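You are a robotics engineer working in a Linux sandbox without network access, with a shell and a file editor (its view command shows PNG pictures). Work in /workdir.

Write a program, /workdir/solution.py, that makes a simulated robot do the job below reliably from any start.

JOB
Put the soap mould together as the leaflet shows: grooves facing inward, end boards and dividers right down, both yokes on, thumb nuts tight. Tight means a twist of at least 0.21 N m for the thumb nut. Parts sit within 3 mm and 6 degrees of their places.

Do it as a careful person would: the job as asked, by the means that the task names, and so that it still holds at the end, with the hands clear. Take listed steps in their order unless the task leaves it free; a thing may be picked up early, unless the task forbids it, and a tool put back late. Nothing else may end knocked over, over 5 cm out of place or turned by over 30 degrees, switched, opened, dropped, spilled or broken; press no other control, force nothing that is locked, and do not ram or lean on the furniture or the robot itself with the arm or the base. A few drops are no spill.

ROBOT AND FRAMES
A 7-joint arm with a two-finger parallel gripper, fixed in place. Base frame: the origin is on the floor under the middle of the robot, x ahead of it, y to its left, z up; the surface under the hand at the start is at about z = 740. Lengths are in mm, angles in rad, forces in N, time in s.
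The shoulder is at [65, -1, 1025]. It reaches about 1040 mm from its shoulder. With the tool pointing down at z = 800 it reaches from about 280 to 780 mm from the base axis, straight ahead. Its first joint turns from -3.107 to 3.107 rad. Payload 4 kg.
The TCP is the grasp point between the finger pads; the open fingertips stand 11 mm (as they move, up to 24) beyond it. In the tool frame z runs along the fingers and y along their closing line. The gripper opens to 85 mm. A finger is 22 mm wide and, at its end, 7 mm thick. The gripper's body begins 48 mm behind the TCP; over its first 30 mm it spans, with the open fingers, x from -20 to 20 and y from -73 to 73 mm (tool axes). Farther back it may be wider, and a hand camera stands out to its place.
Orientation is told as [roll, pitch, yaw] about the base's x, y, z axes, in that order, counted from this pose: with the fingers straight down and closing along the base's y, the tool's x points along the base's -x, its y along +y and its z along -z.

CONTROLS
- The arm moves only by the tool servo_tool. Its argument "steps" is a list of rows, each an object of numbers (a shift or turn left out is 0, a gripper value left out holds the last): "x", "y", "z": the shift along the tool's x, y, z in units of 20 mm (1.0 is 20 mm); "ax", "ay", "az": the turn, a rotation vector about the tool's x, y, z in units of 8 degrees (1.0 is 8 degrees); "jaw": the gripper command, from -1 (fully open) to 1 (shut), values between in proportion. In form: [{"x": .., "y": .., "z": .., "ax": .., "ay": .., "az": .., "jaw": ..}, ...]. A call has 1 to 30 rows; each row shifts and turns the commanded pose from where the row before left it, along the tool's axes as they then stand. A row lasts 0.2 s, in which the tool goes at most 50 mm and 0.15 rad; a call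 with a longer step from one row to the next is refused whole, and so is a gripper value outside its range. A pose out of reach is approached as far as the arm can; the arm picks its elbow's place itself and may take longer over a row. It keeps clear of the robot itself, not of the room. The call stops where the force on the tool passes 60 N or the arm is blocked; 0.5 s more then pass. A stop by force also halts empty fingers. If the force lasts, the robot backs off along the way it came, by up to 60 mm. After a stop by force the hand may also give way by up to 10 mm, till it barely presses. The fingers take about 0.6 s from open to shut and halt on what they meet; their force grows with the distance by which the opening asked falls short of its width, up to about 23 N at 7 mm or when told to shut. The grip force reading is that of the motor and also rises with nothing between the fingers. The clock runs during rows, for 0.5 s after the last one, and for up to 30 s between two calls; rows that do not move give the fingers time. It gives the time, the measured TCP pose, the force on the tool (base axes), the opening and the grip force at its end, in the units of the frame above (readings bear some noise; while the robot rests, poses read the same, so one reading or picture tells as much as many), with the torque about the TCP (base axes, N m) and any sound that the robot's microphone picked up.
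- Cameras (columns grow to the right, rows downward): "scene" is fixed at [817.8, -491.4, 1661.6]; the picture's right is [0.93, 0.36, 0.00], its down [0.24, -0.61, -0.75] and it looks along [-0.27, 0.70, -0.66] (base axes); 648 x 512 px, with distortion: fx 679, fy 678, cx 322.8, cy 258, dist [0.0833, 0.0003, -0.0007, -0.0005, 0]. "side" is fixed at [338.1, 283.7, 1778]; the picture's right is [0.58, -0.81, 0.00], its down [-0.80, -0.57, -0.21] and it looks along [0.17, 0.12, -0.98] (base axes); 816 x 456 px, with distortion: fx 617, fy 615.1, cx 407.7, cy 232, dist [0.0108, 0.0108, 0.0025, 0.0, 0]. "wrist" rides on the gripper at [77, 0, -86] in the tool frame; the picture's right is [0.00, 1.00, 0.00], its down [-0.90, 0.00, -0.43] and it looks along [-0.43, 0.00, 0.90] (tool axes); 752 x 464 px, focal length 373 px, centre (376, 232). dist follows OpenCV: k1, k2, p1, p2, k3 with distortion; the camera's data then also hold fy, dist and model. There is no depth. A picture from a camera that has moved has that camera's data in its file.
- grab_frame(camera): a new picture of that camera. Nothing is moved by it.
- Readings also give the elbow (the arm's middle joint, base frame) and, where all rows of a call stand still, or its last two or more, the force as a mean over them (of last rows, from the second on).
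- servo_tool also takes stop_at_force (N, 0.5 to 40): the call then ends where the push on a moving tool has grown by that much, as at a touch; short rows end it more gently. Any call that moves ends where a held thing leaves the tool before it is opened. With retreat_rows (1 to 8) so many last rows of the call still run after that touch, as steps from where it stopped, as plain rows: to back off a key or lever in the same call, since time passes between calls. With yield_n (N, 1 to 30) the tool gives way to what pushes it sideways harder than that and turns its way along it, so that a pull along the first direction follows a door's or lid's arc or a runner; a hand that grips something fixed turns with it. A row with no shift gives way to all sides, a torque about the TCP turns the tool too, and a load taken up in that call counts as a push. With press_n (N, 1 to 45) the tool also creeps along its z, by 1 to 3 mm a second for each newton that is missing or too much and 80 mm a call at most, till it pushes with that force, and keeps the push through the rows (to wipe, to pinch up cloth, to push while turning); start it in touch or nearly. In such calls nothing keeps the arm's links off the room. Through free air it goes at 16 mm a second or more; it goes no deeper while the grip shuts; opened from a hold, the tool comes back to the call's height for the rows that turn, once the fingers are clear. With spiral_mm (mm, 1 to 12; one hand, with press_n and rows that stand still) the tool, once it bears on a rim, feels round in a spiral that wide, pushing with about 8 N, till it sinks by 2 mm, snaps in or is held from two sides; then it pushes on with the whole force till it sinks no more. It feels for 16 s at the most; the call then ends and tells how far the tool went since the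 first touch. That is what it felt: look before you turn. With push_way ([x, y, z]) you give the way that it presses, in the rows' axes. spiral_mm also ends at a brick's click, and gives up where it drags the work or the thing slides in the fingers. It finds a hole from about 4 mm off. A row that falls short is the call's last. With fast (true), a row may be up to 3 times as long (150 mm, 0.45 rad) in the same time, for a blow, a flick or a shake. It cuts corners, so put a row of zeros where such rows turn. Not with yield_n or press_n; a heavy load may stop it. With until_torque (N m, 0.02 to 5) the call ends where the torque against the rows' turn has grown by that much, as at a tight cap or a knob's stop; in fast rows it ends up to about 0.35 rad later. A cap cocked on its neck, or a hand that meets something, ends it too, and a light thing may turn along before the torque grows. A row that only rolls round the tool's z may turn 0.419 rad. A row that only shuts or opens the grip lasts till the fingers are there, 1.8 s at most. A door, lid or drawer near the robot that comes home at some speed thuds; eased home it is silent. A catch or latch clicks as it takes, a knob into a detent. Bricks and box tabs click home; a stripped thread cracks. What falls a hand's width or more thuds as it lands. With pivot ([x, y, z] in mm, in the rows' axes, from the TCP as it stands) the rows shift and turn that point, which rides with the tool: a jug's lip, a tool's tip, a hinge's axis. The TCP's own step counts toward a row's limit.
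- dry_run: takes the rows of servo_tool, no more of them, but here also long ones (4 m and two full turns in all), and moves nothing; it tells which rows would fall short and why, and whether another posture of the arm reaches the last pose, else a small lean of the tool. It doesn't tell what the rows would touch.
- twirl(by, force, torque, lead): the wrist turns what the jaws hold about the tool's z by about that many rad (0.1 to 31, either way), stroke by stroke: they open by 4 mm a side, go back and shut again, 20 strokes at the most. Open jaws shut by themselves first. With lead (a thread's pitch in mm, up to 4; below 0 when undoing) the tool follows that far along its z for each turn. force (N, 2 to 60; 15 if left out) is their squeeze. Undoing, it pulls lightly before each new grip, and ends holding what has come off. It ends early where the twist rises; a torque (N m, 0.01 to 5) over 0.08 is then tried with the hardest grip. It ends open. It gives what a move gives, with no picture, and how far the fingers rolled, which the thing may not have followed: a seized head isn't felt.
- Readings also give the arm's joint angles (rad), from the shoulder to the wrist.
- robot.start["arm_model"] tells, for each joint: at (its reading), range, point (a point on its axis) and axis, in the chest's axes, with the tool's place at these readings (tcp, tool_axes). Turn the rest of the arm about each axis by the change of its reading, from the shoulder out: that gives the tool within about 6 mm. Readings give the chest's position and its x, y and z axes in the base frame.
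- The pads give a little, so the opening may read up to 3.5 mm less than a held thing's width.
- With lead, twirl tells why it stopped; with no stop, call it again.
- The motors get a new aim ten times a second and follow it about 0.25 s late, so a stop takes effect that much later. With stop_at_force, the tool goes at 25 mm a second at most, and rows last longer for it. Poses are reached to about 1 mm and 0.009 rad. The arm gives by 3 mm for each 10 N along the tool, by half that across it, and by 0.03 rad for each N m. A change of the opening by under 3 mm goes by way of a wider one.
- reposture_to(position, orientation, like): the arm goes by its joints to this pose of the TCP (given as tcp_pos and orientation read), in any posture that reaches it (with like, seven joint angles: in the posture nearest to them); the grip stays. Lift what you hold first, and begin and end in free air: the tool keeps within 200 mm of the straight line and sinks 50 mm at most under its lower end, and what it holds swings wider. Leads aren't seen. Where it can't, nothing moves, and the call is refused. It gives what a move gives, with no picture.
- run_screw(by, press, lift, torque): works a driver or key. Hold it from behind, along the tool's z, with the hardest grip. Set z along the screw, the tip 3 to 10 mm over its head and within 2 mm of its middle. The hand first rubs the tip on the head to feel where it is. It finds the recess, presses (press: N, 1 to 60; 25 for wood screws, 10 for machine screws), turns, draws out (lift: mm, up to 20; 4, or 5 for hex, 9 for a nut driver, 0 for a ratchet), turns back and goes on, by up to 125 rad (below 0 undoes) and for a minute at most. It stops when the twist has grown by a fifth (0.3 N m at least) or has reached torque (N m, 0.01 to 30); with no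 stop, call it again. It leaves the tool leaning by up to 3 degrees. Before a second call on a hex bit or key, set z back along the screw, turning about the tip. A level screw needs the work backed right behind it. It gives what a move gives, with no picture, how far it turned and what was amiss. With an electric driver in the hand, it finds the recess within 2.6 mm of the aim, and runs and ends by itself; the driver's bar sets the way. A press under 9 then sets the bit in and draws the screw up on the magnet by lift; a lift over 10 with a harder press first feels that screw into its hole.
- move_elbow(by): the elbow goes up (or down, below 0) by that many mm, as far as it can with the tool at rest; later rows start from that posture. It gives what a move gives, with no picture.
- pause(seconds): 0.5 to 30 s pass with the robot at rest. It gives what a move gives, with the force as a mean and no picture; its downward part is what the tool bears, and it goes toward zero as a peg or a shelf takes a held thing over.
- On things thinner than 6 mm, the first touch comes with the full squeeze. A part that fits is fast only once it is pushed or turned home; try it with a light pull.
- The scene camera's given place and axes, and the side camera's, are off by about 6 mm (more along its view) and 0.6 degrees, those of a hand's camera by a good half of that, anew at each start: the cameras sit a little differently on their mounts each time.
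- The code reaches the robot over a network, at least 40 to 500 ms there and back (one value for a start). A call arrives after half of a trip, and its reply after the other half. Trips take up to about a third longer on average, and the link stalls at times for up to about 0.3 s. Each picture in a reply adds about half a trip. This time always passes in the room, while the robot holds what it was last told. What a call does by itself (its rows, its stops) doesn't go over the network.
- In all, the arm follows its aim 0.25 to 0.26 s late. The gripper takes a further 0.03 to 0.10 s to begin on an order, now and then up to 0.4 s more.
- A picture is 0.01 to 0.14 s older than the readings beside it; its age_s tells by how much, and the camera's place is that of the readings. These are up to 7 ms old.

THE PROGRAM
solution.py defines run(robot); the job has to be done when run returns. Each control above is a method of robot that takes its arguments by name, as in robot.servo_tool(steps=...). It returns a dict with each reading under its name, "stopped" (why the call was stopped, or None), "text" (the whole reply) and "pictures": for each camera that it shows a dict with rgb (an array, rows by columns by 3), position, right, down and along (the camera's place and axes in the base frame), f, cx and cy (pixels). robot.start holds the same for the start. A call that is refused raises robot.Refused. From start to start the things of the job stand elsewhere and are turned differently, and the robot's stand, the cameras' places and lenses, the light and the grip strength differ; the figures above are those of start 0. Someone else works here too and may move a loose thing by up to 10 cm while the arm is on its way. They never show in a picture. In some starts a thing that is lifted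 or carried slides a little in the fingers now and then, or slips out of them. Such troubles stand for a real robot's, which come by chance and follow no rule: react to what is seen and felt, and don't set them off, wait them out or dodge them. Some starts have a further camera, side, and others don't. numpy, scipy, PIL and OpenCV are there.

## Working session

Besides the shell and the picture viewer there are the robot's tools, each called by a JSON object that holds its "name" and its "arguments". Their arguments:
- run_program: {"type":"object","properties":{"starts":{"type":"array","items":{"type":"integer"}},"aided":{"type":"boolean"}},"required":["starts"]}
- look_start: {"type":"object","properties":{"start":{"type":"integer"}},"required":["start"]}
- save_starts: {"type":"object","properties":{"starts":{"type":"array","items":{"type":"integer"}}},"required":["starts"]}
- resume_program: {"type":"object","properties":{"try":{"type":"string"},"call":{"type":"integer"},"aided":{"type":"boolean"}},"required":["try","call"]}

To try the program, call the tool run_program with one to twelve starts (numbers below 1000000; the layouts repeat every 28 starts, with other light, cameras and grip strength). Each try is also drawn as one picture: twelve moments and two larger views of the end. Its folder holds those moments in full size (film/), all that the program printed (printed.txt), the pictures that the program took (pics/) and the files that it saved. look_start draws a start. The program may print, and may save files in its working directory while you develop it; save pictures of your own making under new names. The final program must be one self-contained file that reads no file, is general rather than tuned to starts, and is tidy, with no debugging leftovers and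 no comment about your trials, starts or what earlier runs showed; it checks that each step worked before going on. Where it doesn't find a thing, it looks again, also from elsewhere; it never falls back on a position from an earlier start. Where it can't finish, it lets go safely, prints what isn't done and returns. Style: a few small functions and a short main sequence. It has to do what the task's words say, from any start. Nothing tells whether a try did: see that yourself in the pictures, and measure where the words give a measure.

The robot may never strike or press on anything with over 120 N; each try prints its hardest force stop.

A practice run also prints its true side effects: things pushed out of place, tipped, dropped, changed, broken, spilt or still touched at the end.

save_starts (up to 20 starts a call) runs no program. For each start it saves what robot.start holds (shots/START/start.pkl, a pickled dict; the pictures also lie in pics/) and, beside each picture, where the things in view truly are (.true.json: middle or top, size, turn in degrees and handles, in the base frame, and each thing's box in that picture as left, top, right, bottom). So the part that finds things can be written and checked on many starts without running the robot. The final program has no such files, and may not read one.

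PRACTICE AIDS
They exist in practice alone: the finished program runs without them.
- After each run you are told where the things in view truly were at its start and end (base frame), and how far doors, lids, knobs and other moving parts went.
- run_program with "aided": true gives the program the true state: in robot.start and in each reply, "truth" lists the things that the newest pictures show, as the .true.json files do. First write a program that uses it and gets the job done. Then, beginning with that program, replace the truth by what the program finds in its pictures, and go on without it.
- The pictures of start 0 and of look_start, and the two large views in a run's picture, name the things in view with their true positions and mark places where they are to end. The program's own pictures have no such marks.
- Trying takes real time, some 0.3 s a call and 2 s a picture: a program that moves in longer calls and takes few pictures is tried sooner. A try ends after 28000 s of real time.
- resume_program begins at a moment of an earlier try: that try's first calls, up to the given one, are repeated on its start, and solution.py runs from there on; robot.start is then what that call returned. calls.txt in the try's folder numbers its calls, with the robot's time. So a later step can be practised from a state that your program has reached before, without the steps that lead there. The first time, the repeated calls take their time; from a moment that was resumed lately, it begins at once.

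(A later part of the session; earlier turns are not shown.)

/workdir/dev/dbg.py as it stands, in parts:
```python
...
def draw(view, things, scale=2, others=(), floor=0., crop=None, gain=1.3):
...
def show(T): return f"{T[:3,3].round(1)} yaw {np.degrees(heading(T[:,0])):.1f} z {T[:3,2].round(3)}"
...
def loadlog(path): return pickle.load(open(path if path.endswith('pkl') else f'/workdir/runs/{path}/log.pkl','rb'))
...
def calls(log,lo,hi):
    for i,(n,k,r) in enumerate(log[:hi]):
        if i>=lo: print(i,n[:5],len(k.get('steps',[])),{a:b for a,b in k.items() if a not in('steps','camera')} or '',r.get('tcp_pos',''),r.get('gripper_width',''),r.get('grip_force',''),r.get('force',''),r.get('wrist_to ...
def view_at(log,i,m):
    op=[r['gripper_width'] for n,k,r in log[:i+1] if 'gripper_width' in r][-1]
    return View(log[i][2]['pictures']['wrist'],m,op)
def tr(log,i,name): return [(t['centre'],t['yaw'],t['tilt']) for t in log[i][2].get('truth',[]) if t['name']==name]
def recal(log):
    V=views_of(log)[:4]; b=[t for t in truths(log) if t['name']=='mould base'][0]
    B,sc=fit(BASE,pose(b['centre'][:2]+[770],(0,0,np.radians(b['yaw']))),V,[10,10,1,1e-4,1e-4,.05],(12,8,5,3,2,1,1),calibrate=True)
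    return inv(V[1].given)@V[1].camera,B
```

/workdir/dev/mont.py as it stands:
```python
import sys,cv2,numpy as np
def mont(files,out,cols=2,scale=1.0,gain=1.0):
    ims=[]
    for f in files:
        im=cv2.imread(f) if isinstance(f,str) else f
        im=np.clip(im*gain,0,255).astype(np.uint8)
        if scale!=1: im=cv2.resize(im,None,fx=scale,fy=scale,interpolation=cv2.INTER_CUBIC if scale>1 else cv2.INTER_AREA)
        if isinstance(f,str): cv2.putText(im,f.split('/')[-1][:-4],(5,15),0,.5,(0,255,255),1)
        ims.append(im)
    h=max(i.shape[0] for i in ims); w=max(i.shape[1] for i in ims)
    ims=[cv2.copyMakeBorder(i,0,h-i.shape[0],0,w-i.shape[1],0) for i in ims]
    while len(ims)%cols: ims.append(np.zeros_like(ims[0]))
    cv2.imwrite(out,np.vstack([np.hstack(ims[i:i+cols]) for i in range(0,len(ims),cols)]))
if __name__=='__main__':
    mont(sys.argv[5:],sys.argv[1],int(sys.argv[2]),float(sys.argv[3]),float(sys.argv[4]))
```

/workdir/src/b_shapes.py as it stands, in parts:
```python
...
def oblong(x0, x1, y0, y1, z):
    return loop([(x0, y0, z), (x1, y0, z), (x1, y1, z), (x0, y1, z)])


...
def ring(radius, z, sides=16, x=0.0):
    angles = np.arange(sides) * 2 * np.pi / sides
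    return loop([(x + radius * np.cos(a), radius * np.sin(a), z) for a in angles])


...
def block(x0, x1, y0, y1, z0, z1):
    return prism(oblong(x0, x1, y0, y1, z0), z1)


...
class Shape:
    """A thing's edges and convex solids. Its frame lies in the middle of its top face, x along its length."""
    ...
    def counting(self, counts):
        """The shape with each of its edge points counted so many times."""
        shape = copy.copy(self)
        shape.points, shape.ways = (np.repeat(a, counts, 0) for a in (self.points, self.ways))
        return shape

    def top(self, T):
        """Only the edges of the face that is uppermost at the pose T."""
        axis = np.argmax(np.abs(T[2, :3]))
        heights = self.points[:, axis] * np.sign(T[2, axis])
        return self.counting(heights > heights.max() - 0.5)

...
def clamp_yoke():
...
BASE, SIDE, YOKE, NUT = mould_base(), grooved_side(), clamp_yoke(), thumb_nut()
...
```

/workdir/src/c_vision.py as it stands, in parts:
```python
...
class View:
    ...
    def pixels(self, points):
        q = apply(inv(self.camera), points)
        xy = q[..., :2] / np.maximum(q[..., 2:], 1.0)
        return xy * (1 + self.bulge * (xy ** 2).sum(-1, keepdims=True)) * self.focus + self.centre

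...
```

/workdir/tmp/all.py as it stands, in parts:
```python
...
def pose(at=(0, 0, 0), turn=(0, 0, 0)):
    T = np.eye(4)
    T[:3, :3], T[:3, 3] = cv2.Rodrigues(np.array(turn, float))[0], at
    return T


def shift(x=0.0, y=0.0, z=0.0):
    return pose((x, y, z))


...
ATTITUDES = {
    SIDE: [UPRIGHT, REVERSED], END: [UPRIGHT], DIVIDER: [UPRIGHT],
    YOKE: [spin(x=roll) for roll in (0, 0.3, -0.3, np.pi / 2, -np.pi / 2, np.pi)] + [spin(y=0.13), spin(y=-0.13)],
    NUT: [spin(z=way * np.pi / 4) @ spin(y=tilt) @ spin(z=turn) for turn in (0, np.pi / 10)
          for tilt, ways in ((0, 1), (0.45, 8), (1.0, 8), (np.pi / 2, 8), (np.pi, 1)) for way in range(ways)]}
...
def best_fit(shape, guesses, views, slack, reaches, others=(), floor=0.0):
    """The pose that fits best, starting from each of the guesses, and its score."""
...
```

```bash
cd /workdir; sed -n '/twirl/,$p' runs/017_start28/notes.txt | cut -c1-200; grep -n -E "TROUBLE|plan|lowered|wiggled|hold|gripped|seated" runs/015_start23/notes.txt | sed -n 25,62p | cut -c1-220
```

```text
  twirl  fingers rolled: 14.992 strokes: 6 -6.496198766707039
  twirl  fingers rolled: 13.09 strokes: 5 -8.496198766707039
  twirl  fingers rolled: 10.577 strokes: 6 stopped: the twist at the wrist rose to the torque asked for -10.596198766707062
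begin (44.0, 834.0) 7.99806990172688
twirl 0.28  fingers rolled: 0.017 strokes: 2 stopped: the twist at the wrist rose to the torque asked for (41.0, 834.0) 5.591647162177377
twirl 0.35  fingers rolled: 0.017 strokes: 2 stopped: the twist at the wrist rose to the torque asked for (37.0, 834.0) 1.0652805806439094
twirl 0.45  fingers rolled: 0.017 strokes: 2 stopped: the twist at the wrist rose to the torque asked for (35.0, 834.0) -2.9560413045756246
gripped (35.0, 834.0) 34.98438205238864 28.6
-0.1 tq -0.34 hand 39.8 28.9 (38.0, 834.0) -0.07
-0.1 tq -0.3 hand 45.8 28.9 (44.0, 834.0) -0.05
-0.1 tq -0.26 hand 51.7 28.9 (50.0, 834.0) -0.06
-0.1 tq -0.22 hand 57.2 28.9 (56.0, 834.0) -0.08
-0.1 tq -0.17 hand 63.1 28.9 (62.0, 834.0) -0.07
-0.1 tq -0.12 hand 68.9 28.9 (67.0, 834.0) 0.04
-0.1 tq -0.09 hand 74.8 28.9 (73.0, 834.0) -0.02
-0.1 tq -0.1 hand 80.5 28.9 (79.0, 834.0) -0.06
-0.1 tq -0.09 hand 86.0 28.9 (84.0, 834.0) -0.03
-0.1 tq -0.06 hand 91.8 28.9 (90.0, 834.0) -0.02
-0.1 tq -0.03 hand 97.6 28.9 (96.0, 834.0) -0.02
-0.1 tq -0.02 hand 103.4 28.9 (102.0, 834.0) -0.05
0.1 tq 0.05 hand 97.7 28.9 (96.0, 834.0) 0.0
0.1 tq 0.05 hand 92.2 28.9 (91.0, 834.0) 0.02
0.1 tq 0.08 hand 86.5 28.9 (85.0, 834.0) 0.01
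0.1 tq 0.08 hand 80.7 28.9 (80.0, 834.0) 0.09
0.1 tq 0.09 hand 75.2 28.2 (74.0, 834.0) 0.04
0.1 tq 0.15 hand 69.6 28.2 (69.0, 834.0) 0.05
0.1 tq 0.15 hand 64.0 28.2 (64.0, 834.0) 0.11
0.1 tq 0.16 hand 58.2 28.2 (58.0, 834.0) 0.15
0.1 tq 0.28 hand 52.6 28.2 (53.0, 834.0) 0.13
0.1 tq 0.34 hand 46.8 28.8 (48.0, 834.0) 0.17
0.1 tq 0.37 hand 41.1 28.8 (43.0, 834.0) 0.11
0.1 tq 0.35 hand 35.4 28.8 (38.0, 834.0) 0.14
0.1 tq 0.34 hand 29.8 29.2 (37.0, 834.0) 0.11
0.1 tq 0.25 hand 24.0 29.7 (37.0, 834.0) 0.09
0.1 tq 0.2 hand 17.8 29.7 (37.0, 834.0) 0.16
0.1 tq 0.11 hand 12.1 29.5 (37.0, 834.0) 0.05
0.1 tq 0.03 hand 6.3 29.2 (37.0, 834.0) -0.11
  seated [-0.35 -0.49 -0.46] [  0.94   1.86 -13.12] 0.72
  seated [-0.54  0.29  7.35] [-0.12 -3.29  0.33] 0.71
  twirl  fingers rolled: 14.992 strokes: 6 -6.496198766707039
  twirl  fingers rolled: 13.439 strokes: 5 -8.796198766707107
  twirl  fingers rolled: 9.652 strokes: 6 stopped: the twist at the wrist rose to the torque asked for -9.096198766707062
begin (136.0, 834.0) 28.79643786497576
twirl 0.28  fingers rolled: 0.017 strokes: 2 stopped: the twist at the wrist rose to the torque asked for (135.0, 834.0) 26.50460668445247
twirl 0.35  fingers rolled: 3.002 strokes: 4 (134.0, 834.0) -25.587874212243175
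twirl 0.45  fingers rolled: 3.002 strokes: 3 (132.0, 834.0) -80.1907520882106
gripped (132.0, 834.0) 59.965341920092534 28.5
-0.1 tq -0.41 hand 64.9 28.9 (134.0, 834.0) -0.13
-0.1 tq -0.21 hand 70.5 28.9 (140.0, 834.0) -0.18
-0.1 tq -0.21 hand 76.5 28.9 (146.0, 834.0) -0.07
-0.1 tq -0.14 hand 82.4 28.9 (152.0, 834.0) -0.08
-0.1 tq -0.08 hand 88.2 28.9 (158.0, 834.0) -0.01
-0.1 tq -0.06 hand 94.2 28.9 (164.0, 834.0) -0.02
-0.1 tq -0.05 hand 99.9 28.9 (170.0, 834.0) 0.0
-0.1 tq -0.02 hand 105.7 28.9 (176.0, 834.0) -0.02
-0.1 tq -0.05 hand 111.3 28.9 (-179.0, 834.0) -0.02
-0.1 tq -0.05 hand 116.9 28.9 (-173.0, 835.0) -0.03
-0.1 tq -0.03 hand 122.7 28.9 (-167.0, 835.0) -0.06
-0.1 tq -0.03 hand 128.3 28.9 (-161.0, 835.0) -0.02
0.1 tq 0.01 hand 122.9 28.9 (-167.0, 835.0) -0.01
0.1 tq 0.05 hand 117.3 28.9 (-172.0, 835.0) -0.01
0.1 tq 0.02 hand 111.3 28.9 (-178.0, 834.0) -0.01
0.1 tq 0.04 hand 105.6 28.9 (176.0, 834.0) 0.03
0.1 tq 0.03 hand 99.9 28.9 (171.0, 834.0) 0.02
0.1 tq 0.05 hand 94.2 28.9 (165.0, 834.0) 0.06
0.1 tq 0.09 hand 88.8 28.9 (160.0, 834.0) 0.03
0.1 tq 0.16 hand 83.1 28.9 (154.0, 834.0) 0.08
0.1 tq 0.19 hand 77.5 28.6 (149.0, 834.0) 0.07
0.1 tq 0.25 hand 71.5 28.6 (144.0, 834.0) -0.05
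0.1 tq 0.37 hand 66.4 28.9 (140.0, 834.0) 0.29
0.1 tq 0.45 hand 60.8 28.9 (136.0, 834.0) 0.3
0.1 tq 0.32 hand 54.7 29.5 (135.0, 834.0) 0.21
0.1 tq 0.27 hand 48.7 30.1 (135.0, 834.0) 0.15
0.1 tq 0.22 hand 42.9 30.1 (135.0, 834.0) 0.06
0.1 tq 0.16 hand 36.9 29.5 (135.0, 834.0) 0.0
0.1 tq 0.0 hand 31.0 29.1 (135.0, 834.0) -0.11
  seated [-0.14  0.64  0.36] [-0.54 -0.93 27.77] 0.66
47:  seated [-0.26  0.5  -1.61] [-1.54 -0.07  0.11] 0.64
51:  plan (array([ 1.65, -0.  , -1.53]), array([-0.1,  0. , -1. ]), array([-1. ,  0. ,  0.1])) 177
53:  gripped False time=427.0 tcp_p=[165.0, -695.1, 797.5] force=[1.0, -1.1, 0.5] wrist=[-0.03, -0.08, -0.05] gripp=4.1 grip_=40.2 stopp=None
54:  hold [-0.94  0.24  1.02] [-0.04  0.   -0.32] 0.76
55:  lowered (0, 0) True [-0.96  0.13  0.83] [-0.8, -0.2, -0.1]
56:  seated [ 0.27 -0.52  0.17] [-3.41  0.38  0.54] 0.65
60:  plan None 206
62:  gripped False time=512.1 tcp_p=[457.8, -226.0, 771.4] force=[0.8, 1.0, 0.6] wrist=[0.02, 0.01, -0.01] gripp=10.2 grip_=44.1 stopp=None
63:TROUBLE the clamp yoke slipped out of the fingers 220 time=522.1 tcp_p=[457.0, -223.5, 932.5] force=[-0.3, 0.5, 0.0] wrist=[-0.03, 0.01, 0.01] gripp=84.9 grip_=0.0 stopp=None
64:  seated [-0.04 -0.28  0.03] [-0.05  0.16 -0.53] 0.01
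65:  seated [-0.22  0.38  0.06] [ 0.09 -0.03 -0.47] 0.01
73:  plan None 250
74:TROUBLE the fingers have no room beside the clamp yoke 250 time=616.0 tcp_p=[279.9, -476.4, 865.5] force=[0.0, -0.3, 0.3] wrist=[0.01, -0.01, 0.02] gripp=84.9 grip_=0.0 stopp=None
91:  plan (array([-2.13,  0.  , 16.27]), array([ 0.1, -0. , -1. ]), array([ 1. , -0. ,  0.1])) 301
93:  gripped False time=834.6 tcp_p=[503.3, -278.6, 778.3] force=[-0.8, -0.4, 0.8] wrist=[-0.03, -0.01, -0.03] gripp=21.9 grip_=43.9 stopp=None
94:  hold [0.74 0.51 0.76] [ 0.05  0.   -0.14] 0.56
95:  lowered (0, 0) True [ 0.32 -0.44 10.98] [-0.9, 1.9, 0.1]
96:  wiggled [-0.35 -0.68  5.66] [0.4, -1.7, 2.2]
97:  wiggled [-0.28 -0.46  5.56] [-0.9, 0.7, 1.3]
98:  wiggled [-0.21  0.62  5.66] [0.5, 0.4, 2.1]
99:  wiggled [-0.38  0.75  5.45] [0.0, -1.6, 3.2]
100:  wiggled [-0.38  0.61  5.45] [-0.4, -0.9, 2.9]
101:  seated [ 0.24  0.47 -1.18] [ 2.2  -0.19 -0.2 ] 0.69
105:  plan (array([-15.93,   0.  ,  14.28]), array([ 0.1, -0. , -1. ]), array([ 1. , -0. ,  0.1])) 338
107:  gripped False time=938.1 tcp_p=[618.1, -141.7, 778.5] force=[-0.2, -0.8, 0.3] wrist=[-0.01, 0.0, -0.01] gripp=22.1 grip_=43.5 stopp=None
108:  hold [ 0.38 -0.03  0.89] [0.   0.02 0.29] 0.81
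109:  lowered (0, 0) True [ 0.   -0.24  2.87] [-0.4, -1.7, 0.6]
110:  wiggled [ 0.03 -0.12  3.11] [0.5, -0.8, 1.1]
111:  wiggled [ 0.48 -0.37  3.14] [0.1, 0.8, 2.3]
112:  wiggled [ 0.24 -0.3   3.11] [0.6, 0.2, 0.5]
113:  wiggled [-0.04  0.11  3.11] [-0.4, -1.1, 2.3]
114:  wiggled [ 0.34 -0.07  3.04] [0.1, -1.2, 2.9]
115:  seated [-0.   -0.62 -0.98] [-0.   -0.08  0.09] 0.78
118:  plan (array([-0.  ,  0.  , 10.96]), array([ 0., -0., -1.]), array([-1.,  0., -0.])) 375
120:  gripped False time=1041.8 tcp_p=[184.5, -474.7, 766.7] force=[0.3, -0.6, 0.7] wrist=[-0.01, -0.01, -0.02] gripp=30.0 grip_=44.2 stopp=None
121:  hold [-1.14  0.01  2.71] [-0.1  -0.01  0.06] 0.61
122:  lowered (0, 0) False [ 0.11 -0.1   9.6 ] [0.0, 0.0, 0.8]
123:  wiggled [-1.41  0.37  5.61] [0.9, -2.4, -0.2]
```

```bash
cd /workdir; python3 - <<'E'
import sys; sys.path.insert(0,'dev')
from dbg import *
log=loadlog('015_start23')
last=None
for i,(n,k,r) in enumerate(log):
    if n=='grab_frame' and i>195:
        t=sorted(tr(log,i,'clamp yoke'))
        if t!=last and t: print(i,t)
        last=t
calls(log,212,222)
E
sed -n 57,92p runs/015_start23/notes.txt | cut -c1-200; grep -h -o "grip_=[0-9.]*" -m1 runs/01[0-9]*/notes.txt | tr '\n' ' '
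```

```text
197 [([460.0, -228.0, 751.0], -138.0, 90), ([630.0, -139.0, 755.0], 18.0, 7)]
221 [([504.0, -279.0, 760.0], -145.0, 180), ([630.0, -139.0, 755.0], 18.0, 7)]
315 [([441.0, -400.0, 865.0], 135.0, 173), ([630.0, -139.0, 755.0], 18.0, 7)]
329 [([440.0, -399.0, 825.0], 135.0, 180), ([630.0, -139.0, 755.0], 18.0, 7)]
352 [([313.0, -525.0, 860.0], -45.0, 1), ([440.0, -399.0, 825.0], 135.0, 180)]
366 [([311.0, -527.0, 818.0], -45.0, 0), ([439.0, -399.0, 825.0], 135.0, 180)]
397 [([311.0, -526.0, 818.0], -45.0, 0), ([439.0, -399.0, 825.0], 135.0, 180)]
530 [([311.0, -526.0, 818.0], -45.0, 0), ([438.0, -399.0, 825.0], 135.0, 180)]
212 servo 2  [456.5, -224.3, 793.1] 22.4 0.0 [0.0, -0.2, 0.3] [0.02, 0.02, -0.03] 
213 servo 10 {'stop_at_force': 4} [457.8, -226.1, 771.1] 22.4 0.1 [0.4, 1.3, -0.7] [0.02, 0.01, -0.01] 
214 servo 1  [457.8, -226.0, 771.4] 10.2 44.1 [0.8, 1.0, 0.6] [0.02, 0.01, -0.01] 
215 servo 7  [457.5, -225.6, 791.8] 10.2 43.7 [-0.7, -0.7, -0.6] [0.03, 0.0, 0.02] 
216 servo 7  [458.7, -225.7, 887.8] 0.1 30.9 [0.5, 0.3, -0.2] [0.02, 0.0, 0.0] stopped in row 7: the held thing left the tool; th
217 servo 1  [458.6, -225.7, 887.7] 14.7 0.0 [0.1, 0.3, 0.1] [0.0, 0.01, -0.01] 
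218 servo 7  [457.0, -223.5, 932.8] 14.7 0.0 [0.3, 0.1, -0.5] [0.0, -0.02, 0.0] 
219 servo 1  [457.0, -223.5, 932.5] 84.9 0.0 [-0.3, 0.5, 0.0] [-0.03, 0.01, 0.01] 
220 servo 24  [263.7, -341.3, 866.2] 84.9 0.0 [-0.1, 0.1, -1.3] [0.01, 0.03, 0.02] 
221 grab_ 0       
spot clamp yoke [0.77, 0.52, 0.52, 0.51, 0.48]
examined clamp yoke [ 454.7 -221.8  749.4] yaw -137.9 z [-0.67  0.74 -0.06] 0.6948980777346714
rack [('[ 591.1 -267.   752. ] yaw -135.0 z [ 0. -0.  1.]', np.float64(0.5903995593744967))]
  plan None 206
  hover [ 454.7 -222.4  749.2] yaw -138.0 z [-0.67  0.74 -0.06] 0.7285751015360158
  gripped False time=512.1 tcp_p=[457.8, -226.0, 771.4] force=[0.8, 1.0, 0.6] wrist=[0.02, 0.01, -0.01] gripp=10.2 grip_=44.1 stopp=None
TROUBLE the clamp yoke slipped out of the fingers 220 time=522.1 tcp_p=[457.0, -223.5, 932.5] force=[-0.3, 0.5, 0.0] wrist=[-0.03, 0.01, 0.01] gripp=84.9 grip_=0.0 stopp=None
  seated [-0.04 -0.28  0.03] [-0.05  0.16 -0.53] 0.01
  seated [-0.22  0.38  0.06] [ 0.09 -0.03 -0.47] 0.01
spot clamp yoke [0.46, 0.4, 0.4, 0.38, 0.38]
examined clamp yoke [ 464.  -325.5  754.3] yaw -45.1 z [-0.71 -0.71  0.01] 0.12670193450424075
examined clamp yoke [ 227.1 -553.8  758.7] yaw 135.5 z [-0.11  0.14  0.98] 0.12303448607968721
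spot clamp yoke [0.64, 0.63, 0.59, 0.57, 0.56]
examined clamp yoke [ 287.2 -529.3  750.5] yaw -46.2 z [0.72 0.69 0.03] 0.24047191919510616
examined clamp yoke [ 286.9 -479.1  761.8] yaw 46.4 z [ 0.21 -0.2   0.96] 0.6303918633425432
rack [('[ 197.1 -659.2  752. ] yaw -135.0 z [-0. -0.  1.]', np.float64(0.60387111491817))]
  plan None 250
TROUBLE the fingers have no room beside the clamp yoke 250 time=616.0 tcp_p=[279.9, -476.4, 865.5] force=[0.0, -0.3, 0.3] wrist=[0.01, -0.01, 0.02] gripp=84.9 grip_=0.0 stopp=None
spot clamp yoke [0.54, 0.51, 0.42, 0.34, 0.34]
examined clamp yoke [ 497.6 -282.5  759.7] yaw 34.4 z [-0.05 -0.03  1.  ] 0.46413991350544936
examined clamp yoke [ 510.9 -273.3  760.4] yaw 35.4 z [ 0.02 -0.    1.  ] 0.45331692461658546
spot clamp yoke [0.63, 0.63, 0.59, 0.57, 0.53]
examined clamp yoke [ 288.3 -529.5  752. ] yaw -46.6 z [0.73 0.68 0.04] 0.5220801782931926
examined clamp yoke [ 287.1 -479.   761.6] yaw 46.0 z [ 0.21 -0.21  0.96] 0.6067664598095437
spot clamp yoke [0.48, 0.46, 0.41, 0.41, 0.41]
examined clamp yoke [ 472.7 -317.6  761.9] yaw 136.8 z [ 0.18 -0.04  0.98] 0.13018599030484976
examined clamp yoke [ 235.7 -554.   761.3] yaw 135.0 z [ 0.71  0.71 -0.02] 0.13126874155850138
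spot clamp yoke [0.5, 0.44, 0.42, 0.38, 0.37]
examined clamp yoke [ 301.4 -554.3  758.8] yaw 135.0 z [-0.23 -0.24  0.94] 0.5821703503763291
examined clamp yoke [ 284.4 -537.3  752.7] yaw 135.0 z [0.18 0.17 0.97] 0.20304099681874002
spot clamp yoke [0.69, 0.63, 0.61, 0.52, 0.49]
examined clamp yoke [ 448.1 -367.8  761.7] yaw 135.0 z [0.21 0.22 0.95] 0.24308671066890908
examined clamp yoke [ 503.6 -279.   761.8] yaw 36.9 z [0.09 0.08 0.99] 0.6590410747107123
rack [('[ 590.5 -267.1  752. ] yaw -135.0 z [0. 0. 1.]', np.float64(0.5528358142656125))]
  plan (array([-2.13,  0.  , 16.27]), array([ 0.1, -0. , -1. ]), array([ 1. , -0. ,  0.1])) 301
  hover [ 503.6 -278.7  761.9] yaw 35.4 z [0.09 0.08 0.99] 0.6436963516491241
grip_=36.2 grip_=24.8 grip_=38.3 grip_=43.9 grip_=30.6 grip_=35.6 grip_=28.1 grip_=23.8 grip_=22.9 grip_=25.2 grip_=27.5 grip_=22.7 grip_=43.6 grip_=35.7 grip_=23.4 grip_=30.2 
```

```bash
cd /workdir; cat src/e_find.py; cat src/b_shapes.py
```

```text
# ---------------------------------------------------------------- finding things

UPRIGHT, REVERSED = np.eye(4), spin(z=np.pi)
RACKED = RACK - SLOT_DEPTH + WALL

# How things show from above: the width of the outline, its height, and the poses that go with it.
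OUTLINES = {
    SIDE: [(12, RACKED, [UPRIGHT, REVERSED])], END: [(8, RACKED, [UPRIGHT])], DIVIDER: [(4, RACKED, [UPRIGHT])],
    YOKE: [(22, BENCH + 23, [UPRIGHT]), (17, BENCH + 21, [spin(x=0.35), spin(x=-0.35)]),
           (10, BENCH + 24, [turn @ spin(x=np.pi / 2) @ shift(0, -11, 5) for turn in YOKE.alike])]}

# The attitudes in which parts may lie.
ATTITUDES = {
    SIDE: [UPRIGHT, REVERSED], END: [UPRIGHT], DIVIDER: [UPRIGHT],
    YOKE: [spin(x=roll) for roll in (0, 0.3, -0.3, np.pi / 2, -np.pi / 2, np.pi)] + [spin(y=0.13), spin(y=-0.13)],
    NUT: [spin(z=way * np.pi / 4) @ spin(y=tilt) @ spin(z=turn) for turn in (0, np.pi / 10)
          for tilt, ways in ((0, 1), (0.45, 8), (1.0, 8), (np.pi / 2, 8), (np.pi, 1)) for way in range(ways)]}

# Where to look from, in the mould's frame.
STATIONS = [(-280, -50), (270, -50), (-190, -120), (190, -130), (-380, -100), (370, -110), (0, -170), (0, 40)]


def peaks_of(image, grid, least, spacing):
    """The grid's points at the image's peaks, highest first."""
    peaks = np.argwhere(image >= np.maximum(cv2.dilate(image, np.ones((spacing, spacing))), least))
    return [grid[i, j] for i, j in sorted(peaks, key=lambda peak: -image[tuple(peak)])]


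def brown_patches(views):
    """Places at the height of the base's top that look brown in the views."""
    total = 0
    for view in views:
        image, valid, grid = view.from_above(np.array([0, 0, BENCH + 30]), 900, 5.0)
        red, green, blue = cv2.split(image)
        brown = np.clip((red / (green + 3) - 1.2) / 0.3, 0, 1) * (green > 0.85 * blue) * valid
        total += np.maximum(cv2.GaussianBlur(brown, (0, 0), 9) - 1.3 * cv2.GaussianBlur(brown, (0, 0), 25), 0)
    return peaks_of(total * (np.abs(norm(grid[..., :2], axis=-1) - 600) < 170), grid, 0.1, 41)


def brass_patches(view, centre):
    image, valid, grid = view.from_above(np.r_[centre[:2], RACK + 5], 220, 1.0)
    red, green, blue = cv2.split(image)
    brass = np.clip((np.minimum(red / 1.05, green) / (blue + 4) - 1.4) / 0.4, 0, 1) * valid
    return peaks_of(cv2.GaussianBlur(brass, (0, 0), 8) - cv2.GaussianBlur(brass, (0, 0), 20), grid, 0.3, 25)


def best_fit(shape, guesses, views, slack, reaches, others=(), floor=0.0):
    """The pose that fits best, starting from each of the guesses, and its score."""
    def refined(T):
        if shape is not YOKE:
            return fit(shape, T, views, slack, reaches, others, floor)
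        T, score = fit(shape.top(T), T, views, slack, reaches, others)    # its sides mirror the bench and hardly show
        return T, (score + fit(shape, T, views, slack, (2, 1), others)[1]) / 2
    return max(map(refined, guesses), key=lambda result: result[1])


def base_near(arm, place):
    """The base's pose, with y pointing away from the robot, or None. Calibrates the camera's mount on it."""
    views = [arm.look(place, 330, bearing(place), 0.3)]
    guesses = outline_search(views[0], place, outline(*BASE.size[:2]), 8, 2.0)
    if not guesses:
        return None
    T, score = best_fit(BASE, guesses, views, [10, 10, 5, 0.01, 0.01, 0.05], (6, 4, 2, 1))
    note("base first", show(T), score)
    if score > 0.5:
        T = placed(spin(z=heading(T[:, 0]) + np.pi * (T[:2, 1] @ T[:2, 3] < 0)), np.r_[T[:2, 3], place[2]])
        views += [arm.look(T[:3, 3], 240, heading(T[:, 1]) + turn) for turn in (-np.pi / 2, 0, np.pi / 2)]
        T, score = fit(BASE, T, views, [10, 10, 1, 1e-4, 1e-4, 0.05], (12, 8, 5, 3, 2, 1, 1), calibrate=True)
        note("base", show(T), score)
        if score > 0.65:
            arm.mount = inv(views[0].given) @ views[0].camera
            return T


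def find_base(arm):
    views, start = [View(picture) for picture in arm.robot.start["pictures"].values()], bearing(arm.tool[:3, 3])
    for turn in (0.0, -0.6, 0.4, None):
        for place in [place for place in brown_patches(views) if abs(wrap(bearing(place) - start)) < 1.2][:2]:
            T = base_near(arm, place)
            if T is not None:
                return T
        if turn is not None:
            arm.travel(hand_pose(apply(spin(z=start + turn), [420, 0, BENCH + 300]), start + turn, 0.6))
            views = [arm.view(), View(arm.robot.grab_frame(camera="scene")["pictures"]["scene"])]
    raise Trouble("the mould base was not found")


def floor_of(shape):
    """The height under which a loose part is hidden by its slot."""
    return RACK + 1 if shape.size[2] == WALL else 0.0


def spot(shape, view, centre, built):
    """Likely poses of the shape round about the centre, the best first."""
    if shape is NUT:
        return [shift(*place) @ shift(z=3) for place in brass_patches(view, centre)]
    found = []
    for width, height, poses in OUTLINES[shape]:
        for level in outline_search(view, np.r_[centre[:2], height], outline(shape.size[0], width), 12, 1.0, built):
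            guesses, slack = [level @ T for T in poses], [4, 4, 3, 0.02, 0.02, 0.05]
            found.append(best_fit(shape, guesses, [view], slack, (3, 2, 1), built, floor_of(shape)))
    note("spot", shape.name, [round(float(s), 2) for _, s in sorted(found, key=lambda result: -result[1])[:5]])
    return [T for T, score in sorted(found, key=lambda result: -result[1]) if score > 0.4]


def examine(arm, shape, T, built):
    """Look at a part from two sides. Gives its pose and how well it fits."""
    at = apply(T, shape.middle)
    views = [arm.look(at, 190, bearing(at) + turn) for turn in (-0.8, 0.8)]
    guesses = [pose(at, (0, 0, heading(T[:, 0]))) @ attitude @ shift(*-shape.middle) for attitude in ATTITUDES[shape]]
    give = {NUT: 0.2, YOKE: 0.1}.get(shape, 0.05)
    return best_fit(shape, guesses, views, [4, 4, 4, give, give, give], (7, 5, 3, 2, 1), built, floor_of(shape))


def racks_in(view, centre, rack, yaw):
    """The rack as a list of (shape, pose), empty if the view doesn't show it."""
    levels = outline_search(view, np.r_[centre[:2], RACK], rack.lines, 1, 1.0, yaws=(yaw - 0.4, yaw + 0.4))
    fits = [fit(rack, T, [view], [4, 4, 0.01, 1e-4, 1e-4, 0.03], (3, 2, 1)) for T in levels]
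    note("rack", [(show(T), score) for T, score in fits])
    return [(rack, T) for T, score in fits if score > 0.4]


def find(arm, shape, built, near):
    """A loose part's pose and the rack beside it. The search begins near that place in the mould's frame."""
    mould = built[0][1]
    for station in sorted(STATIONS, key=lambda station: norm(np.subtract(station, near))):
        centre = apply(mould, [*station, 0])
        view = arm.look(centre, 330, heading(mould[:, 1]), 0.3)
        tried = [seat for kind, seat in built if kind is shape]
        for T in spot(shape, view, centre, built)[:5]:
            if all(norm((T - other)[:2, 3]) > 15 for other in tried):
                tried.append(T)
                T, score = examine(arm, shape, T, built)
                note("examined", shape.name, show(T), score)
                if score > shape.sure:
                    return T, racks_in(view, centre, LONG_RACK if station[0] < 0 else SQUARE_RACK, heading(mould[:, 0]))
    raise Trouble("no loose %s was found" % shape.name)


# ---------------------------------------------------------------- models of the parts

def loop(corners):
    return list(zip(corners, corners[1:] + corners[:1]))


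def oblong(x0, x1, y0, y1, z):
    return loop([(x0, y0, z), (x1, y0, z), (x1, y1, z), (x0, y1, z)])


def outline(length, width):
    return oblong(-length / 2, length / 2, -width / 2, width / 2, 0)


def ring(radius, z, sides=16, x=0.0):
    angles = np.arange(sides) * 2 * np.pi / sides
    return loop([(x + radius * np.cos(a), radius * np.sin(a), z) for a in angles])


def cage(lower, upper):
    """Two outlines and the edges between their corners."""
    return lower + upper + [(a[0], b[0]) for a, b in zip(lower, upper)]


def prism(outline, top):
    """The convex solid over an outline, as half-spaces (normals, offsets)."""
    a, b = np.array(outline, float).transpose(1, 0, 2)
    normals = unit(np.cross(b - a, UP))
    return np.vstack([normals, UP, -UP]), np.r_[(normals * a).sum(1), top, -a[0, 2]]


def block(x0, x1, y0, y1, z0, z1):
    return prism(oblong(x0, x1, y0, y1, z0), z1)


def dots(lines, step, least=1):
    """Points along the lines, and the lines' directions at them."""
    points, ways = [], []
    for a, b in np.array(lines, float):
        count = max(least, round(norm(b - a) / step))
        points += [a + (b - a) * (i + 0.5) / count for i in range(count)]
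        ways += [unit(b - a)] * count
    return np.array(points), np.array(ways)


class Shape:
    """A thing's edges and convex solids. Its frame lies in the middle of its top face, x along its length."""

    def __init__(self, name, size, lines, solids, step, pinch=0.0, folds=2, sure=0.6):
        self.name, self.size, self.lines, self.solids = name, np.array(size, float), lines, solids
        self.points, self.ways = dots(lines, step)
        self.middle = np.array([0, 0, -self.size[2] / 2])
        self.pinch = pinch                                                # how far under the top it is held
        self.sure = sure                                                  # the least score of a true fit
        self.alike = [spin(z=2 * np.pi * k / folds) for k in range(folds)]    # turns that leave it as it is

    def counting(self, counts):
        """The shape with each of its edge points counted so many times."""
        shape = copy.copy(self)
        shape.points, shape.ways = (np.repeat(a, counts, 0) for a in (self.points, self.ways))
        return shape

    def top(self, T):
        """Only the edges of the face that is uppermost at the pose T."""
        axis = np.argmax(np.abs(T[2, :3]))
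        heights = self.points[:, axis] * np.sign(T[2, axis])
        return self.counting(heights > heights.max() - 0.5)

    def crosswise(self, times):
        """The shape with more weight on the edges across its width."""
        return self.counting(np.where(np.abs(self.ways[:, 0]) < 0.9, times, 1))


def plate(name, length, width, height, step, pinch=0.0):
    x, y = length / 2, width / 2
    lines = cage(oblong(-x, x, -y, y, -height), oblong(-x, x, -y, y, 0))
    return Shape(name, (length, width, height), lines, [block(-x, x, -y, y, -height, 0)], step, pinch)


def rack(length, slots):
    """A board with two rows of slots, each slot given by its ends and its width."""
    lines = outline(length, 200)
    lines += [line for a, b, width in slots for y in (0, 55) for line in oblong(a, b, y - width / 2, y + width / 2, 0)]
    return Shape("rack", (length, 200, 12), lines, [block(-length / 2, length / 2, -100, 100, -12, 0)], 4)


def mould_base():
    lines, solids = outline(250, 130), [block(-125, 125, -65, 65, -30, 0)]
    for sign in (-1, 1):
        lines += ring(3, STUD_TOP, 12, sign * STUD_X)
        solids.append(prism(ring(4, 0, 8, sign * STUD_X), STUD_TOP))
    return Shape("mould base", (250, 130, 30), lines, solids, 3)


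def grooved_side():
    """The grooves face +y."""
    lines = cage(oblong(-105, 105, -6, 2, -WALL), oblong(-105, 105, -6, 2, 0))
    solids = [block(-105, 105, -6, 2, -WALL, 0)]
    cuts = [-105, -END_X - 4.4, -END_X + 4.4, -DIVIDER_X - 2.4, -DIVIDER_X + 2.4]
    cuts += [-x for x in cuts[::-1]]
    for a, b in zip(cuts[::2], cuts[1::2]):
        lines += oblong(a + 1.5, b - 1.5, 2, 6, 0)[1:] + [((a, 6, -WALL), (b, 6, -WALL))]
        lines += [((x, 6, -WALL), (x, 6, -4)) for x in (a, b)]
        solids += [block(a, b, 2, 6, -WALL, -3), block(a + 1.5, b - 1.5, 2, 6, -WALL, 0)]
    return Shape("grooved side", (210, 12, WALL), lines, solids, 2.5, pinch=20, folds=1)


def clamp_yoke():
    lines = cage(oblong(-52, 52, -11, 11, -10), oblong(-52, 52, -11, 11, 0)) + ring(5, 0) + ring(5, -10)
    solids = [block(-52, 52, -11, 11, -10, 0)]
    for a, b in ((-52, -43), (43, 52)):
        feet = oblong(a, b, -11, 11, -17)
        lines += feet + [(p, (*p[:2], -10)) for p, _ in feet]
        solids.append(block(a, b, -11, 11, -17, -10))
    return Shape("clamp yoke", (104, 22, 17), lines, solids, 2, pinch=5, sure=0.62)


def thumb_nut():
    lines = cage(ring(14.6, -10.3, 10), ring(14.6, 0, 10)) + ring(4.5, 0) + ring(8, -15) + ring(4.5, -15)
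    solids = [prism(ring(14.6, -10.3, 10), 0), prism(ring(8, -15), -10.3)]
    return Shape("thumb nut", (30, 28.5, 15), lines, solids, 1.5, pinch=5, folds=10, sure=0.52)


BASE, SIDE, YOKE, NUT = mould_base(), grooved_side(), clamp_yoke(), thumb_nut()
END, DIVIDER = plate("end board", 67, 8, WALL, 1.5, 7), plate("divider", 67, 4, WALL, 1.5, 18)
LONG_RACK, SQUARE_RACK = rack(250, [(-106, 106, 14)]), rack(200, [(-84.5, -15.5, 10), (15, 84, 6)])


def reach_of_tips(opening):
    """How far the fingertips stand beyond the TCP; they swing on links of 57 mm."""
    return np.sqrt(57.15 ** 2 - (opening / 2 - 5.4) ** 2) - 32.5


def finger_solids(opening):
    tip, y = reach_of_tips(opening), opening / 2
    boxes = [(12, y, y + 9, tip - 40, tip + 1), (20, y + 3, y + 36, -70, tip - 34)]
    return [block(-x, x, *sorted((s * a, s * b)), z0, z1) for x, a, b, z0, z1 in boxes for s in (-1, 1)]


@functools.lru_cache(64)
def hand_points(opening):
    """Points on the outside of the fingers, the gripper and its camera, in the tool frame."""
    tip, y, wide = reach_of_tips(opening), opening / 2, 62 + opening / 8
    cuts = [(11, y, y + 7.5, tip - d) for d in (0, 4, 8)] + [(13, y, y + 12, tip - d) for d in range(14, 40, 5)]
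    cuts += [(19, y, y + 26, tip - 48), (20, y, y + 34, tip - 60), (20, 0, wide, -65), (38, 0, wide, -90)]
    half = dots([line for x, a, b, z in cuts for line in oblong(-x, x, a, b, z)], 4)[0]
    half = np.vstack([half, [(x, b, tip) for x in (-11, 11) for b in (y, y + 7.5)]])
    camera = dots(oblong(50, 105, -48, 48, -72) + ring(48, -150) + ring(50, -300), 10)[0]
    return np.vstack([half, half * [1, -1, 1], camera])


def clearance(points, things):
    """About how far the points stay from the bench and from the things (shape, pose)."""
    room = points[:, 2].min() - BENCH
    for shape, T in things:
        local = apply(inv(T), points)
        room = min([room] + [(local @ normals.T - offsets).max(1).min() for normals, offsets in shape.solids])
    return room


def hidden(points, eye, solids):
    """Which points the solids hide from the eye."""
    out = np.zeros(len(points), bool)
    for normals, offsets in solids:
        room, rate = offsets - 0.15 - points @ normals.T, (eye - points) @ normals.T
        t = room / np.where(np.abs(rate) < 1e-9, 1e-9, rate)
        out |= np.where(rate < 0, t, 0).max(1) < np.where(rate >= 0, t, 1).min(1)
    return out
```

```bash
cd /workdir; cat src/c_vision.py; grep -l slipped runs/*/printed.txt | xargs grep -c slipped; python3 - <<'E'
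import sys; sys.path.insert(0,'dev')
from dbg import *
log=loadlog('015_start23')
m,B=recal(log)
idx=[i for i,(n,k,r) in enumerate(log) if n=='grab_frame' and 290<i<335]
print(idx)
ims=[]
for i in idx:
    v=view_at(log,i,m)
    t=[t for t in tr(log,i,'clamp yoke') if t[2]>170]
    if not t: continue
    c=v.pixels(np.array([t[0][0]]))[0]
    im=cv2.getRectSubPix(v.rgb[...,::-1].copy(),(240,170),(float(c[0]),float(c[1])))
    ims.append(cv2.resize(im,None,fx=2,fy=2,interpolation=cv2.INTER_CUBIC))
print(len(ims))
ims=ims[-6:]
cv2.imwrite('tmp/a.png',np.vstack([np.hstack(ims[:3]),np.hstack(ims[3:6])]))
E
```

```text
# ---------------------------------------------------------------- pictures

EYE = shift(76.8, 0, -86.7) @ spin(y=-0.4445) @ spin(z=np.pi / 2)    # the hand camera in the tool frame


class View:
    """A picture with its camera. `mount` corrects the camera's given pose."""

    def __init__(self, picture, mount=np.eye(4), opening=None):
        axes = np.array([picture["right"], picture["down"], picture["along"]]).T
        self.given = pose(picture["position"], Rotation.from_matrix(axes).as_rotvec())
        self.camera, self.tool = self.given @ mount, self.given @ inv(EYE)
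        self.focus = np.array([picture["f"], picture.get("fy", picture["f"])])
        self.centre = np.array([picture["cx"], picture["cy"]])
        self.bulge = picture.get("dist", [0.0])[0]
        self.fingers = [] if opening is None else finger_solids(opening)
        self.rgb = cv2.GaussianBlur(np.float32(picture["rgb"]), (0, 0), 0.7)
        self.slopes = slopes_of(self.rgb)

    def pixels(self, points):
        q = apply(inv(self.camera), points)
        xy = q[..., :2] / np.maximum(q[..., 2:], 1.0)
        return xy * (1 + self.bulge * (xy ** 2).sum(-1, keepdims=True)) * self.focus + self.centre

    def shows(self, points, things=(), margin=4):
        """Which points lie in the picture, clear of the fingers and of the things (shape, pose)."""
        uv = self.pixels(points)
        free = ((uv > margin) & (uv < np.array(self.rgb.shape[1::-1]) - margin)).all(1)
        for solids, T in [(self.fingers, self.tool)] + [(s.solids, T) for s, T in things]:
            free &= ~hidden(apply(inv(T), points), apply(inv(T), self.camera[:3, 3]), solids)
        return free

    def from_above(self, centre, radius, step, others=()):
        """The picture laid on the level plane through centre (columns: x, rows: y), and where it is valid."""
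        ticks = np.arange(-radius, radius, step)
        grid = centre + np.stack([*np.meshgrid(ticks, ticks), np.zeros((len(ticks),) * 2)], -1)
        coarse = grid[::4, ::4]
        valid = np.float32(self.shows(coarse.reshape(-1, 3), others)).reshape(coarse.shape[:2])
        valid = cv2.erode(cv2.resize(valid, grid.shape[:2]), np.ones((5, 5)))
        return sample(self.rgb, self.pixels(grid)), valid, grid


def sample(image, uv):
    return cv2.remap(image, np.float32(uv), None, cv2.INTER_LINEAR, borderMode=cv2.BORDER_REPLICATE)


def slopes_of(image, blur=0.0):
    image = cv2.GaussianBlur(image, (0, 0), blur) if blur else image
    return [cv2.Sobel(image, cv2.CV_32F, *d, scale=1 / 8) for d in ((1, 0), (0, 1))]


def clearness(contrast, half):
    """From 0 to 1, with 0.5 at the contrast `half`."""
    square = np.maximum(contrast, 0) ** 2
    return square / (square + half ** 2)


def match_edges(view, points, ways, reach):
    """For each model point: the edge's normal in the picture, the px to the likeliest edge, its clearness."""
    uv = view.pixels(points)
    along = unit(view.pixels(points + 0.1 * ways) - uv)[:, None]
    normal = along[..., ::-1] * [-1, 1]
    offsets = np.arange(-2 * reach - 3.5, 2 * reach + 3.6, 0.5)
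    spots = uv[:, None] + offsets[:, None] * normal
    gx, gy = (sum(sample(g, spots + k * along) for k in (-1, 1)) / 2 for g in view.slopes)
    slope, askew = (norm(gx * n[..., :1] + gy * n[..., 1:], axis=-1) for n in (normal, along))
    a, b, c = slope[:, 5:-7], slope[:, 6:-6], slope[:, 7:-5]
    where = offsets[6:-6] + 0.25 * np.clip((a - c) / np.minimum(a - 2 * b + c, -1e-6), -1, 1)
    rise = b - np.maximum(np.minimum(slope[:, :-12], slope[:, 12:]), askew[:, 6:-6])    # shadows are soft
    strength = clearness(rise / (sample(view.rgb, spots[:, 6:-6]).mean(-1) + 25), 0.025) * (b >= a) * (b > c)
    best = np.arange(len(uv)), np.argmax(strength * b ** 0.3 * np.exp(-0.5 * (where / reach) ** 2), 1)
    return normal[:, 0], where[best], strength[best]


def visible_edges(shape, T, view, others, floor):
    points = apply(T, shape.points)
    keep = view.shows(points, [(shape, T), *others]) & (points[:, 2] > floor)
    keep &= norm(np.cross(shape.ways @ T[:3, :3].T, unit(points - view.camera[:3, 3])), axis=1) > 0.2
    return shape.points[keep], shape.ways[keep]


def fit(shape, T, views, slack, reaches=(4, 2.5, 1.5, 1), others=(), floor=0.0, calibrate=False):
    """Refine the pose T until the shape's edges lie on those in the views.

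    slack is how far (3 shifts, 3 turns, in the part's frame) the truth may lie from T. With calibrate the
    camera's mount is refined too. Gives the pose and the share of the visible edges that were found."""
    prior = np.diag(1 / np.r_[slack, [4, 4, 4, 0.01, 0.01, 0.01] if calibrate else [1e-6] * 6] ** 2)
    total = np.zeros(12)
    for reach in np.repeat(reaches, 2):
        lhs, rhs, found, across = prior.copy(), -prior @ total, [], []
        for view in views:
            points, ways = visible_edges(shape, T, view, others, floor)
            if len(points) < 5:
                continue
            normal, gap, strength = match_edges(view, apply(T, points), ways @ T[:3, :3].T, reach)
            to_camera = inv(view.camera) @ T
            q = apply(to_camera, points)
            g = np.c_[normal, -(normal * q[:, :2]).sum(1) / q[:, 2]] * view.focus[0] / q[:, 2:]
            h = g @ to_camera[:3, :3]
            rows = np.c_[h, np.cross(points, h), -g, -np.cross(q, g)]
            weight = strength / (1 + (1.5 * gap / reach) ** 2) ** 2 / reach ** 2
            lhs, rhs = lhs + rows.T * weight @ rows, rhs + rows.T @ (weight * gap)
            found.append(strength * np.exp(-0.5 * (gap / max(1.0, 0.6 * reach)) ** 2))
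            across.append(np.abs(ways[:, 0]) < 0.9)
        if not found:
            return T, 0.0
        step = np.linalg.solve(lhs, rhs)
        total, T = total + step, T @ pose(step[:3], step[3:6])
        for view in views if calibrate else ():
            view.camera = view.camera @ pose(step[6:9], step[9:])
    found, across = np.concatenate(found), np.concatenate(across)
    return T, np.sqrt(found.sum() / (len(found) + 15) * found[across].sum() / (across.sum() + 4))


def outline_search(view, centre, lines, count, step=1.0, others=(), yaws=(0, np.pi)):
    """The likeliest level poses of a flat outline round about the centre and at its height."""
    image, valid, grid = view.from_above(centre, 220, step, others)
    (gx, gy), soft = slopes_of(np.log(image + 12)), slopes_of(np.log(image + 12), 3)
    steep = np.sqrt((gx * gx + gy * gy).sum(-1)) + 1e-6
    sharp = clearness(steep - 1.3 * np.sqrt(np.square(soft).sum((0, -1))), 0.035)
    points, ways = dots(lines, 4 * step, least=7)
    pad, size, maps = int(norm(points, axis=1).max() / step) + 2, len(grid), []
    for angle in np.arange(16) * np.pi / 16:
        square = norm(gy * np.float32(np.cos(angle)) - gx * np.float32(np.sin(angle)), axis=-1) / steep
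        strength = cv2.GaussianBlur(sharp * square ** 12, (0, 0), 0.7) * valid + 0.2 * (1 - valid)
        maps.append(np.pad(strength, pad, constant_values=0.2))
    hits = []
    for yaw in np.arange(*yaws, 1.6 / pad):
        cells = np.round(apply(spin(z=yaw), points)[:, :2] / step).astype(int) + pad
        kinds = np.round((heading(ways.T) + yaw) * 16 / np.pi).astype(int) % 16
        votes = np.zeros((size, size), np.float32)
        for (x, y), kind in zip(cells, kinds):
            votes += maps[kind][y:y + size, x:x + size]
        peaks = np.argwhere(votes >= np.maximum(cv2.dilate(votes, np.ones((7, 7))), 0.3 * len(points)))
        peaks = peaks[np.argsort(-votes[tuple(peaks.T)])[:count]]
        hits += [(votes[i, j], grid[i, j], yaw) for i, j in peaks]
    poses = []
    for _, at, yaw in sorted(hits, key=lambda hit: -hit[0]):
        if all(norm(at - T[:3, 3]) > 6 * step or abs(np.sin(yaw - heading(T[:, 0]))) > 0.2 for T in poses):
            poses.append(pose(at, (0, 0, yaw)))
            if len(poses) == count:
                break
    return poses


runs/010_start25/printed.txt:1
runs/015_start23/printed.txt:1
[291, 293, 295, 297, 300, 303, 315, 329, 331, 333]
10[ WARN:0@10.577] global loadsave.cpp:1063 imwrite_ Unsupported depth image for selected encoder is fallbacked to CV_8U.
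```

View /workdir/tmp/a.png

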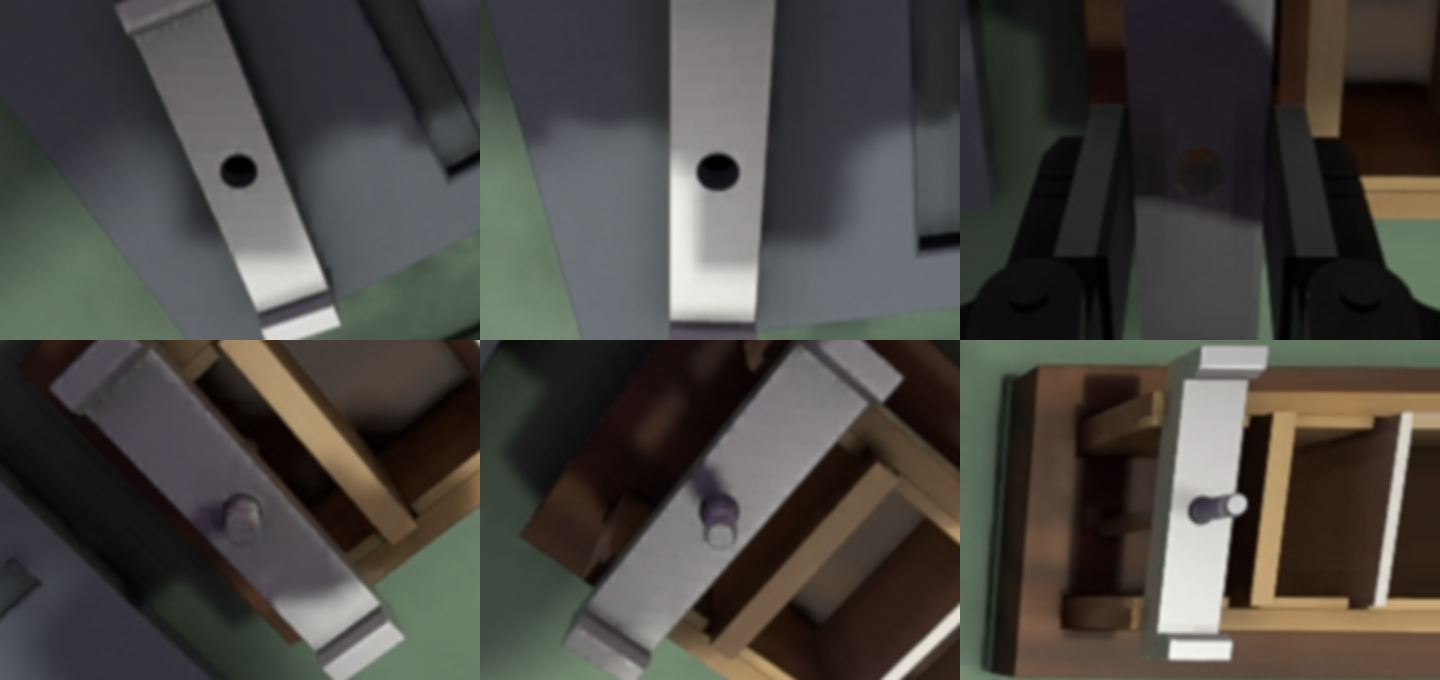

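```bash
cd /workdir; cp -r src tmp/src_v3; python3 - <<'E'
import re
p='src/b_shapes.py'; s=open(p).read()
old=s[s.index('    def top(self, T):'):s.index('    def crosswise')]
new='''    def top(self, T):
        """Only the edges of the faces that look upward at the pose T."""
        axis = np.argmax(np.abs(T[2, :3]))
        heights = self.points[:, axis] * np.sign(T[2, axis])
        return self.counting((heights > heights.max() - (7.5 if T[2, 2] < -0.7 else 0.5)) & (self.ways[:, axis] == 0))

'''
s=s.replace(old,new)
old=s[s.index('def clamp_yoke'):s.index('def thumb_nut')]
new='''def clamp_yoke():
    lines = oblong(-52, 52, -11, 11, 0) + oblong(-44, 44, -11, 11, -10) + ring(5, 0) + ring(5, -10)
    solids = [block(-52, 52, -11, 11, -10, 0)]
    for a, b in ((-52, -44), (44, 52)):
        feet = oblong(a, b, -11, 11, -17)
        lines += feet + [(p, (*p[:2], 0 if abs(p[0]) == 52 else -10)) for p, _ in feet]
        solids.append(block(a, b, -11, 11, -17, -10))
    return Shape("clamp yoke", (104, 22, 17), lines, solids, 2, pinch=5, sure=0.62)


'''
s=s.replace(old,new)
open(p,'w').write(s)
E
cat > tmp/u1.py <<'E'
import sys; sys.path.insert(0,'dev')
from dbg import *
log=loadlog('015_start23')
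m,B=recal(log)
ims=[]
for idx,c,yaw in (((297,300),[504,-279,760],35),((329,331),[440,-399,825],135)):
    V=[view_at(log,i,m) for i in idx]
    at=np.array(c,float)
    for att in ATTITUDES[YOKE]:
        g=pose(at,(0,0,np.radians(yaw)))@att@shift(*-YOKE.middle)
        T,s=best_fit(YOKE,[g],V,[4,4,4,.1,.1,.1],(7,5,3,2,1))
        print(show(T),round(s,2))
        if att[2,2]<-.9: ims+= [draw(v,[(YOKE.top(T),T)],3,crop=(700,700)) for v in V]
cv2.imwrite('tmp/a.png',np.vstack([np.hstack(ims[:2]),np.hstack(ims[2:])]))
E
python3 tmp/u1.py
```

```text
[ 503.4 -279.   761.4] yaw 35.3 z [0.   0.01 1.  ] 0.55
[ 504.1 -279.4  765.2] yaw 35.2 z [ 0.23 -0.32  0.92] 0.46
[ 503.9 -279.2  765.2] yaw 35.5 z [-0.09  0.15  0.98] 0.45
[ 510.5 -287.9  757.5] yaw 35.2 z [ 0.58 -0.82 -0.01] 0.43
[ 498.5 -270.9  757.5] yaw 35.2 z [-0.58  0.82 -0.01] 0.35
[ 504.  -278.6  751.4] yaw 35.1 z [ 0.  0. -1.] 0.65
[ 503.7 -279.2  762.7] yaw 36.7 z [0.07 0.06 0.99] 0.61
[ 504.1 -278.6  761.8] yaw 34.1 z [-0.07 -0.05  1.  ] 0.61
[ 440.  -398.8  825.8] yaw 134.8 z [-0.02 -0.02  1.  ] 0.63
[ 440.3 -398.5  827.8] yaw 135.3 z [0.17 0.12 0.98] 0.5
[ 439.7 -399.1  827.5] yaw 134.6 z [-0.14 -0.17  0.98] 0.51
[ 445.8 -393.5  824.8] yaw 134.2 z [ 0.72  0.7  -0.01] 0.42
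[ 434.6 -404.6  824.4] yaw 135.5 z [-0.7  -0.71 -0.03] 0.41
[ 440.1 -398.6  815.7] yaw 134.9 z [ 0.01  0.01 -1.  ] 0.61
[ 440.  -398.8  825.5] yaw 134.6 z [-0.05  0.01  1.  ] 0.66
[ 440.  -398.8  825.8] yaw 134.9 z [-0.01 -0.02  1.  ] 0.62
```

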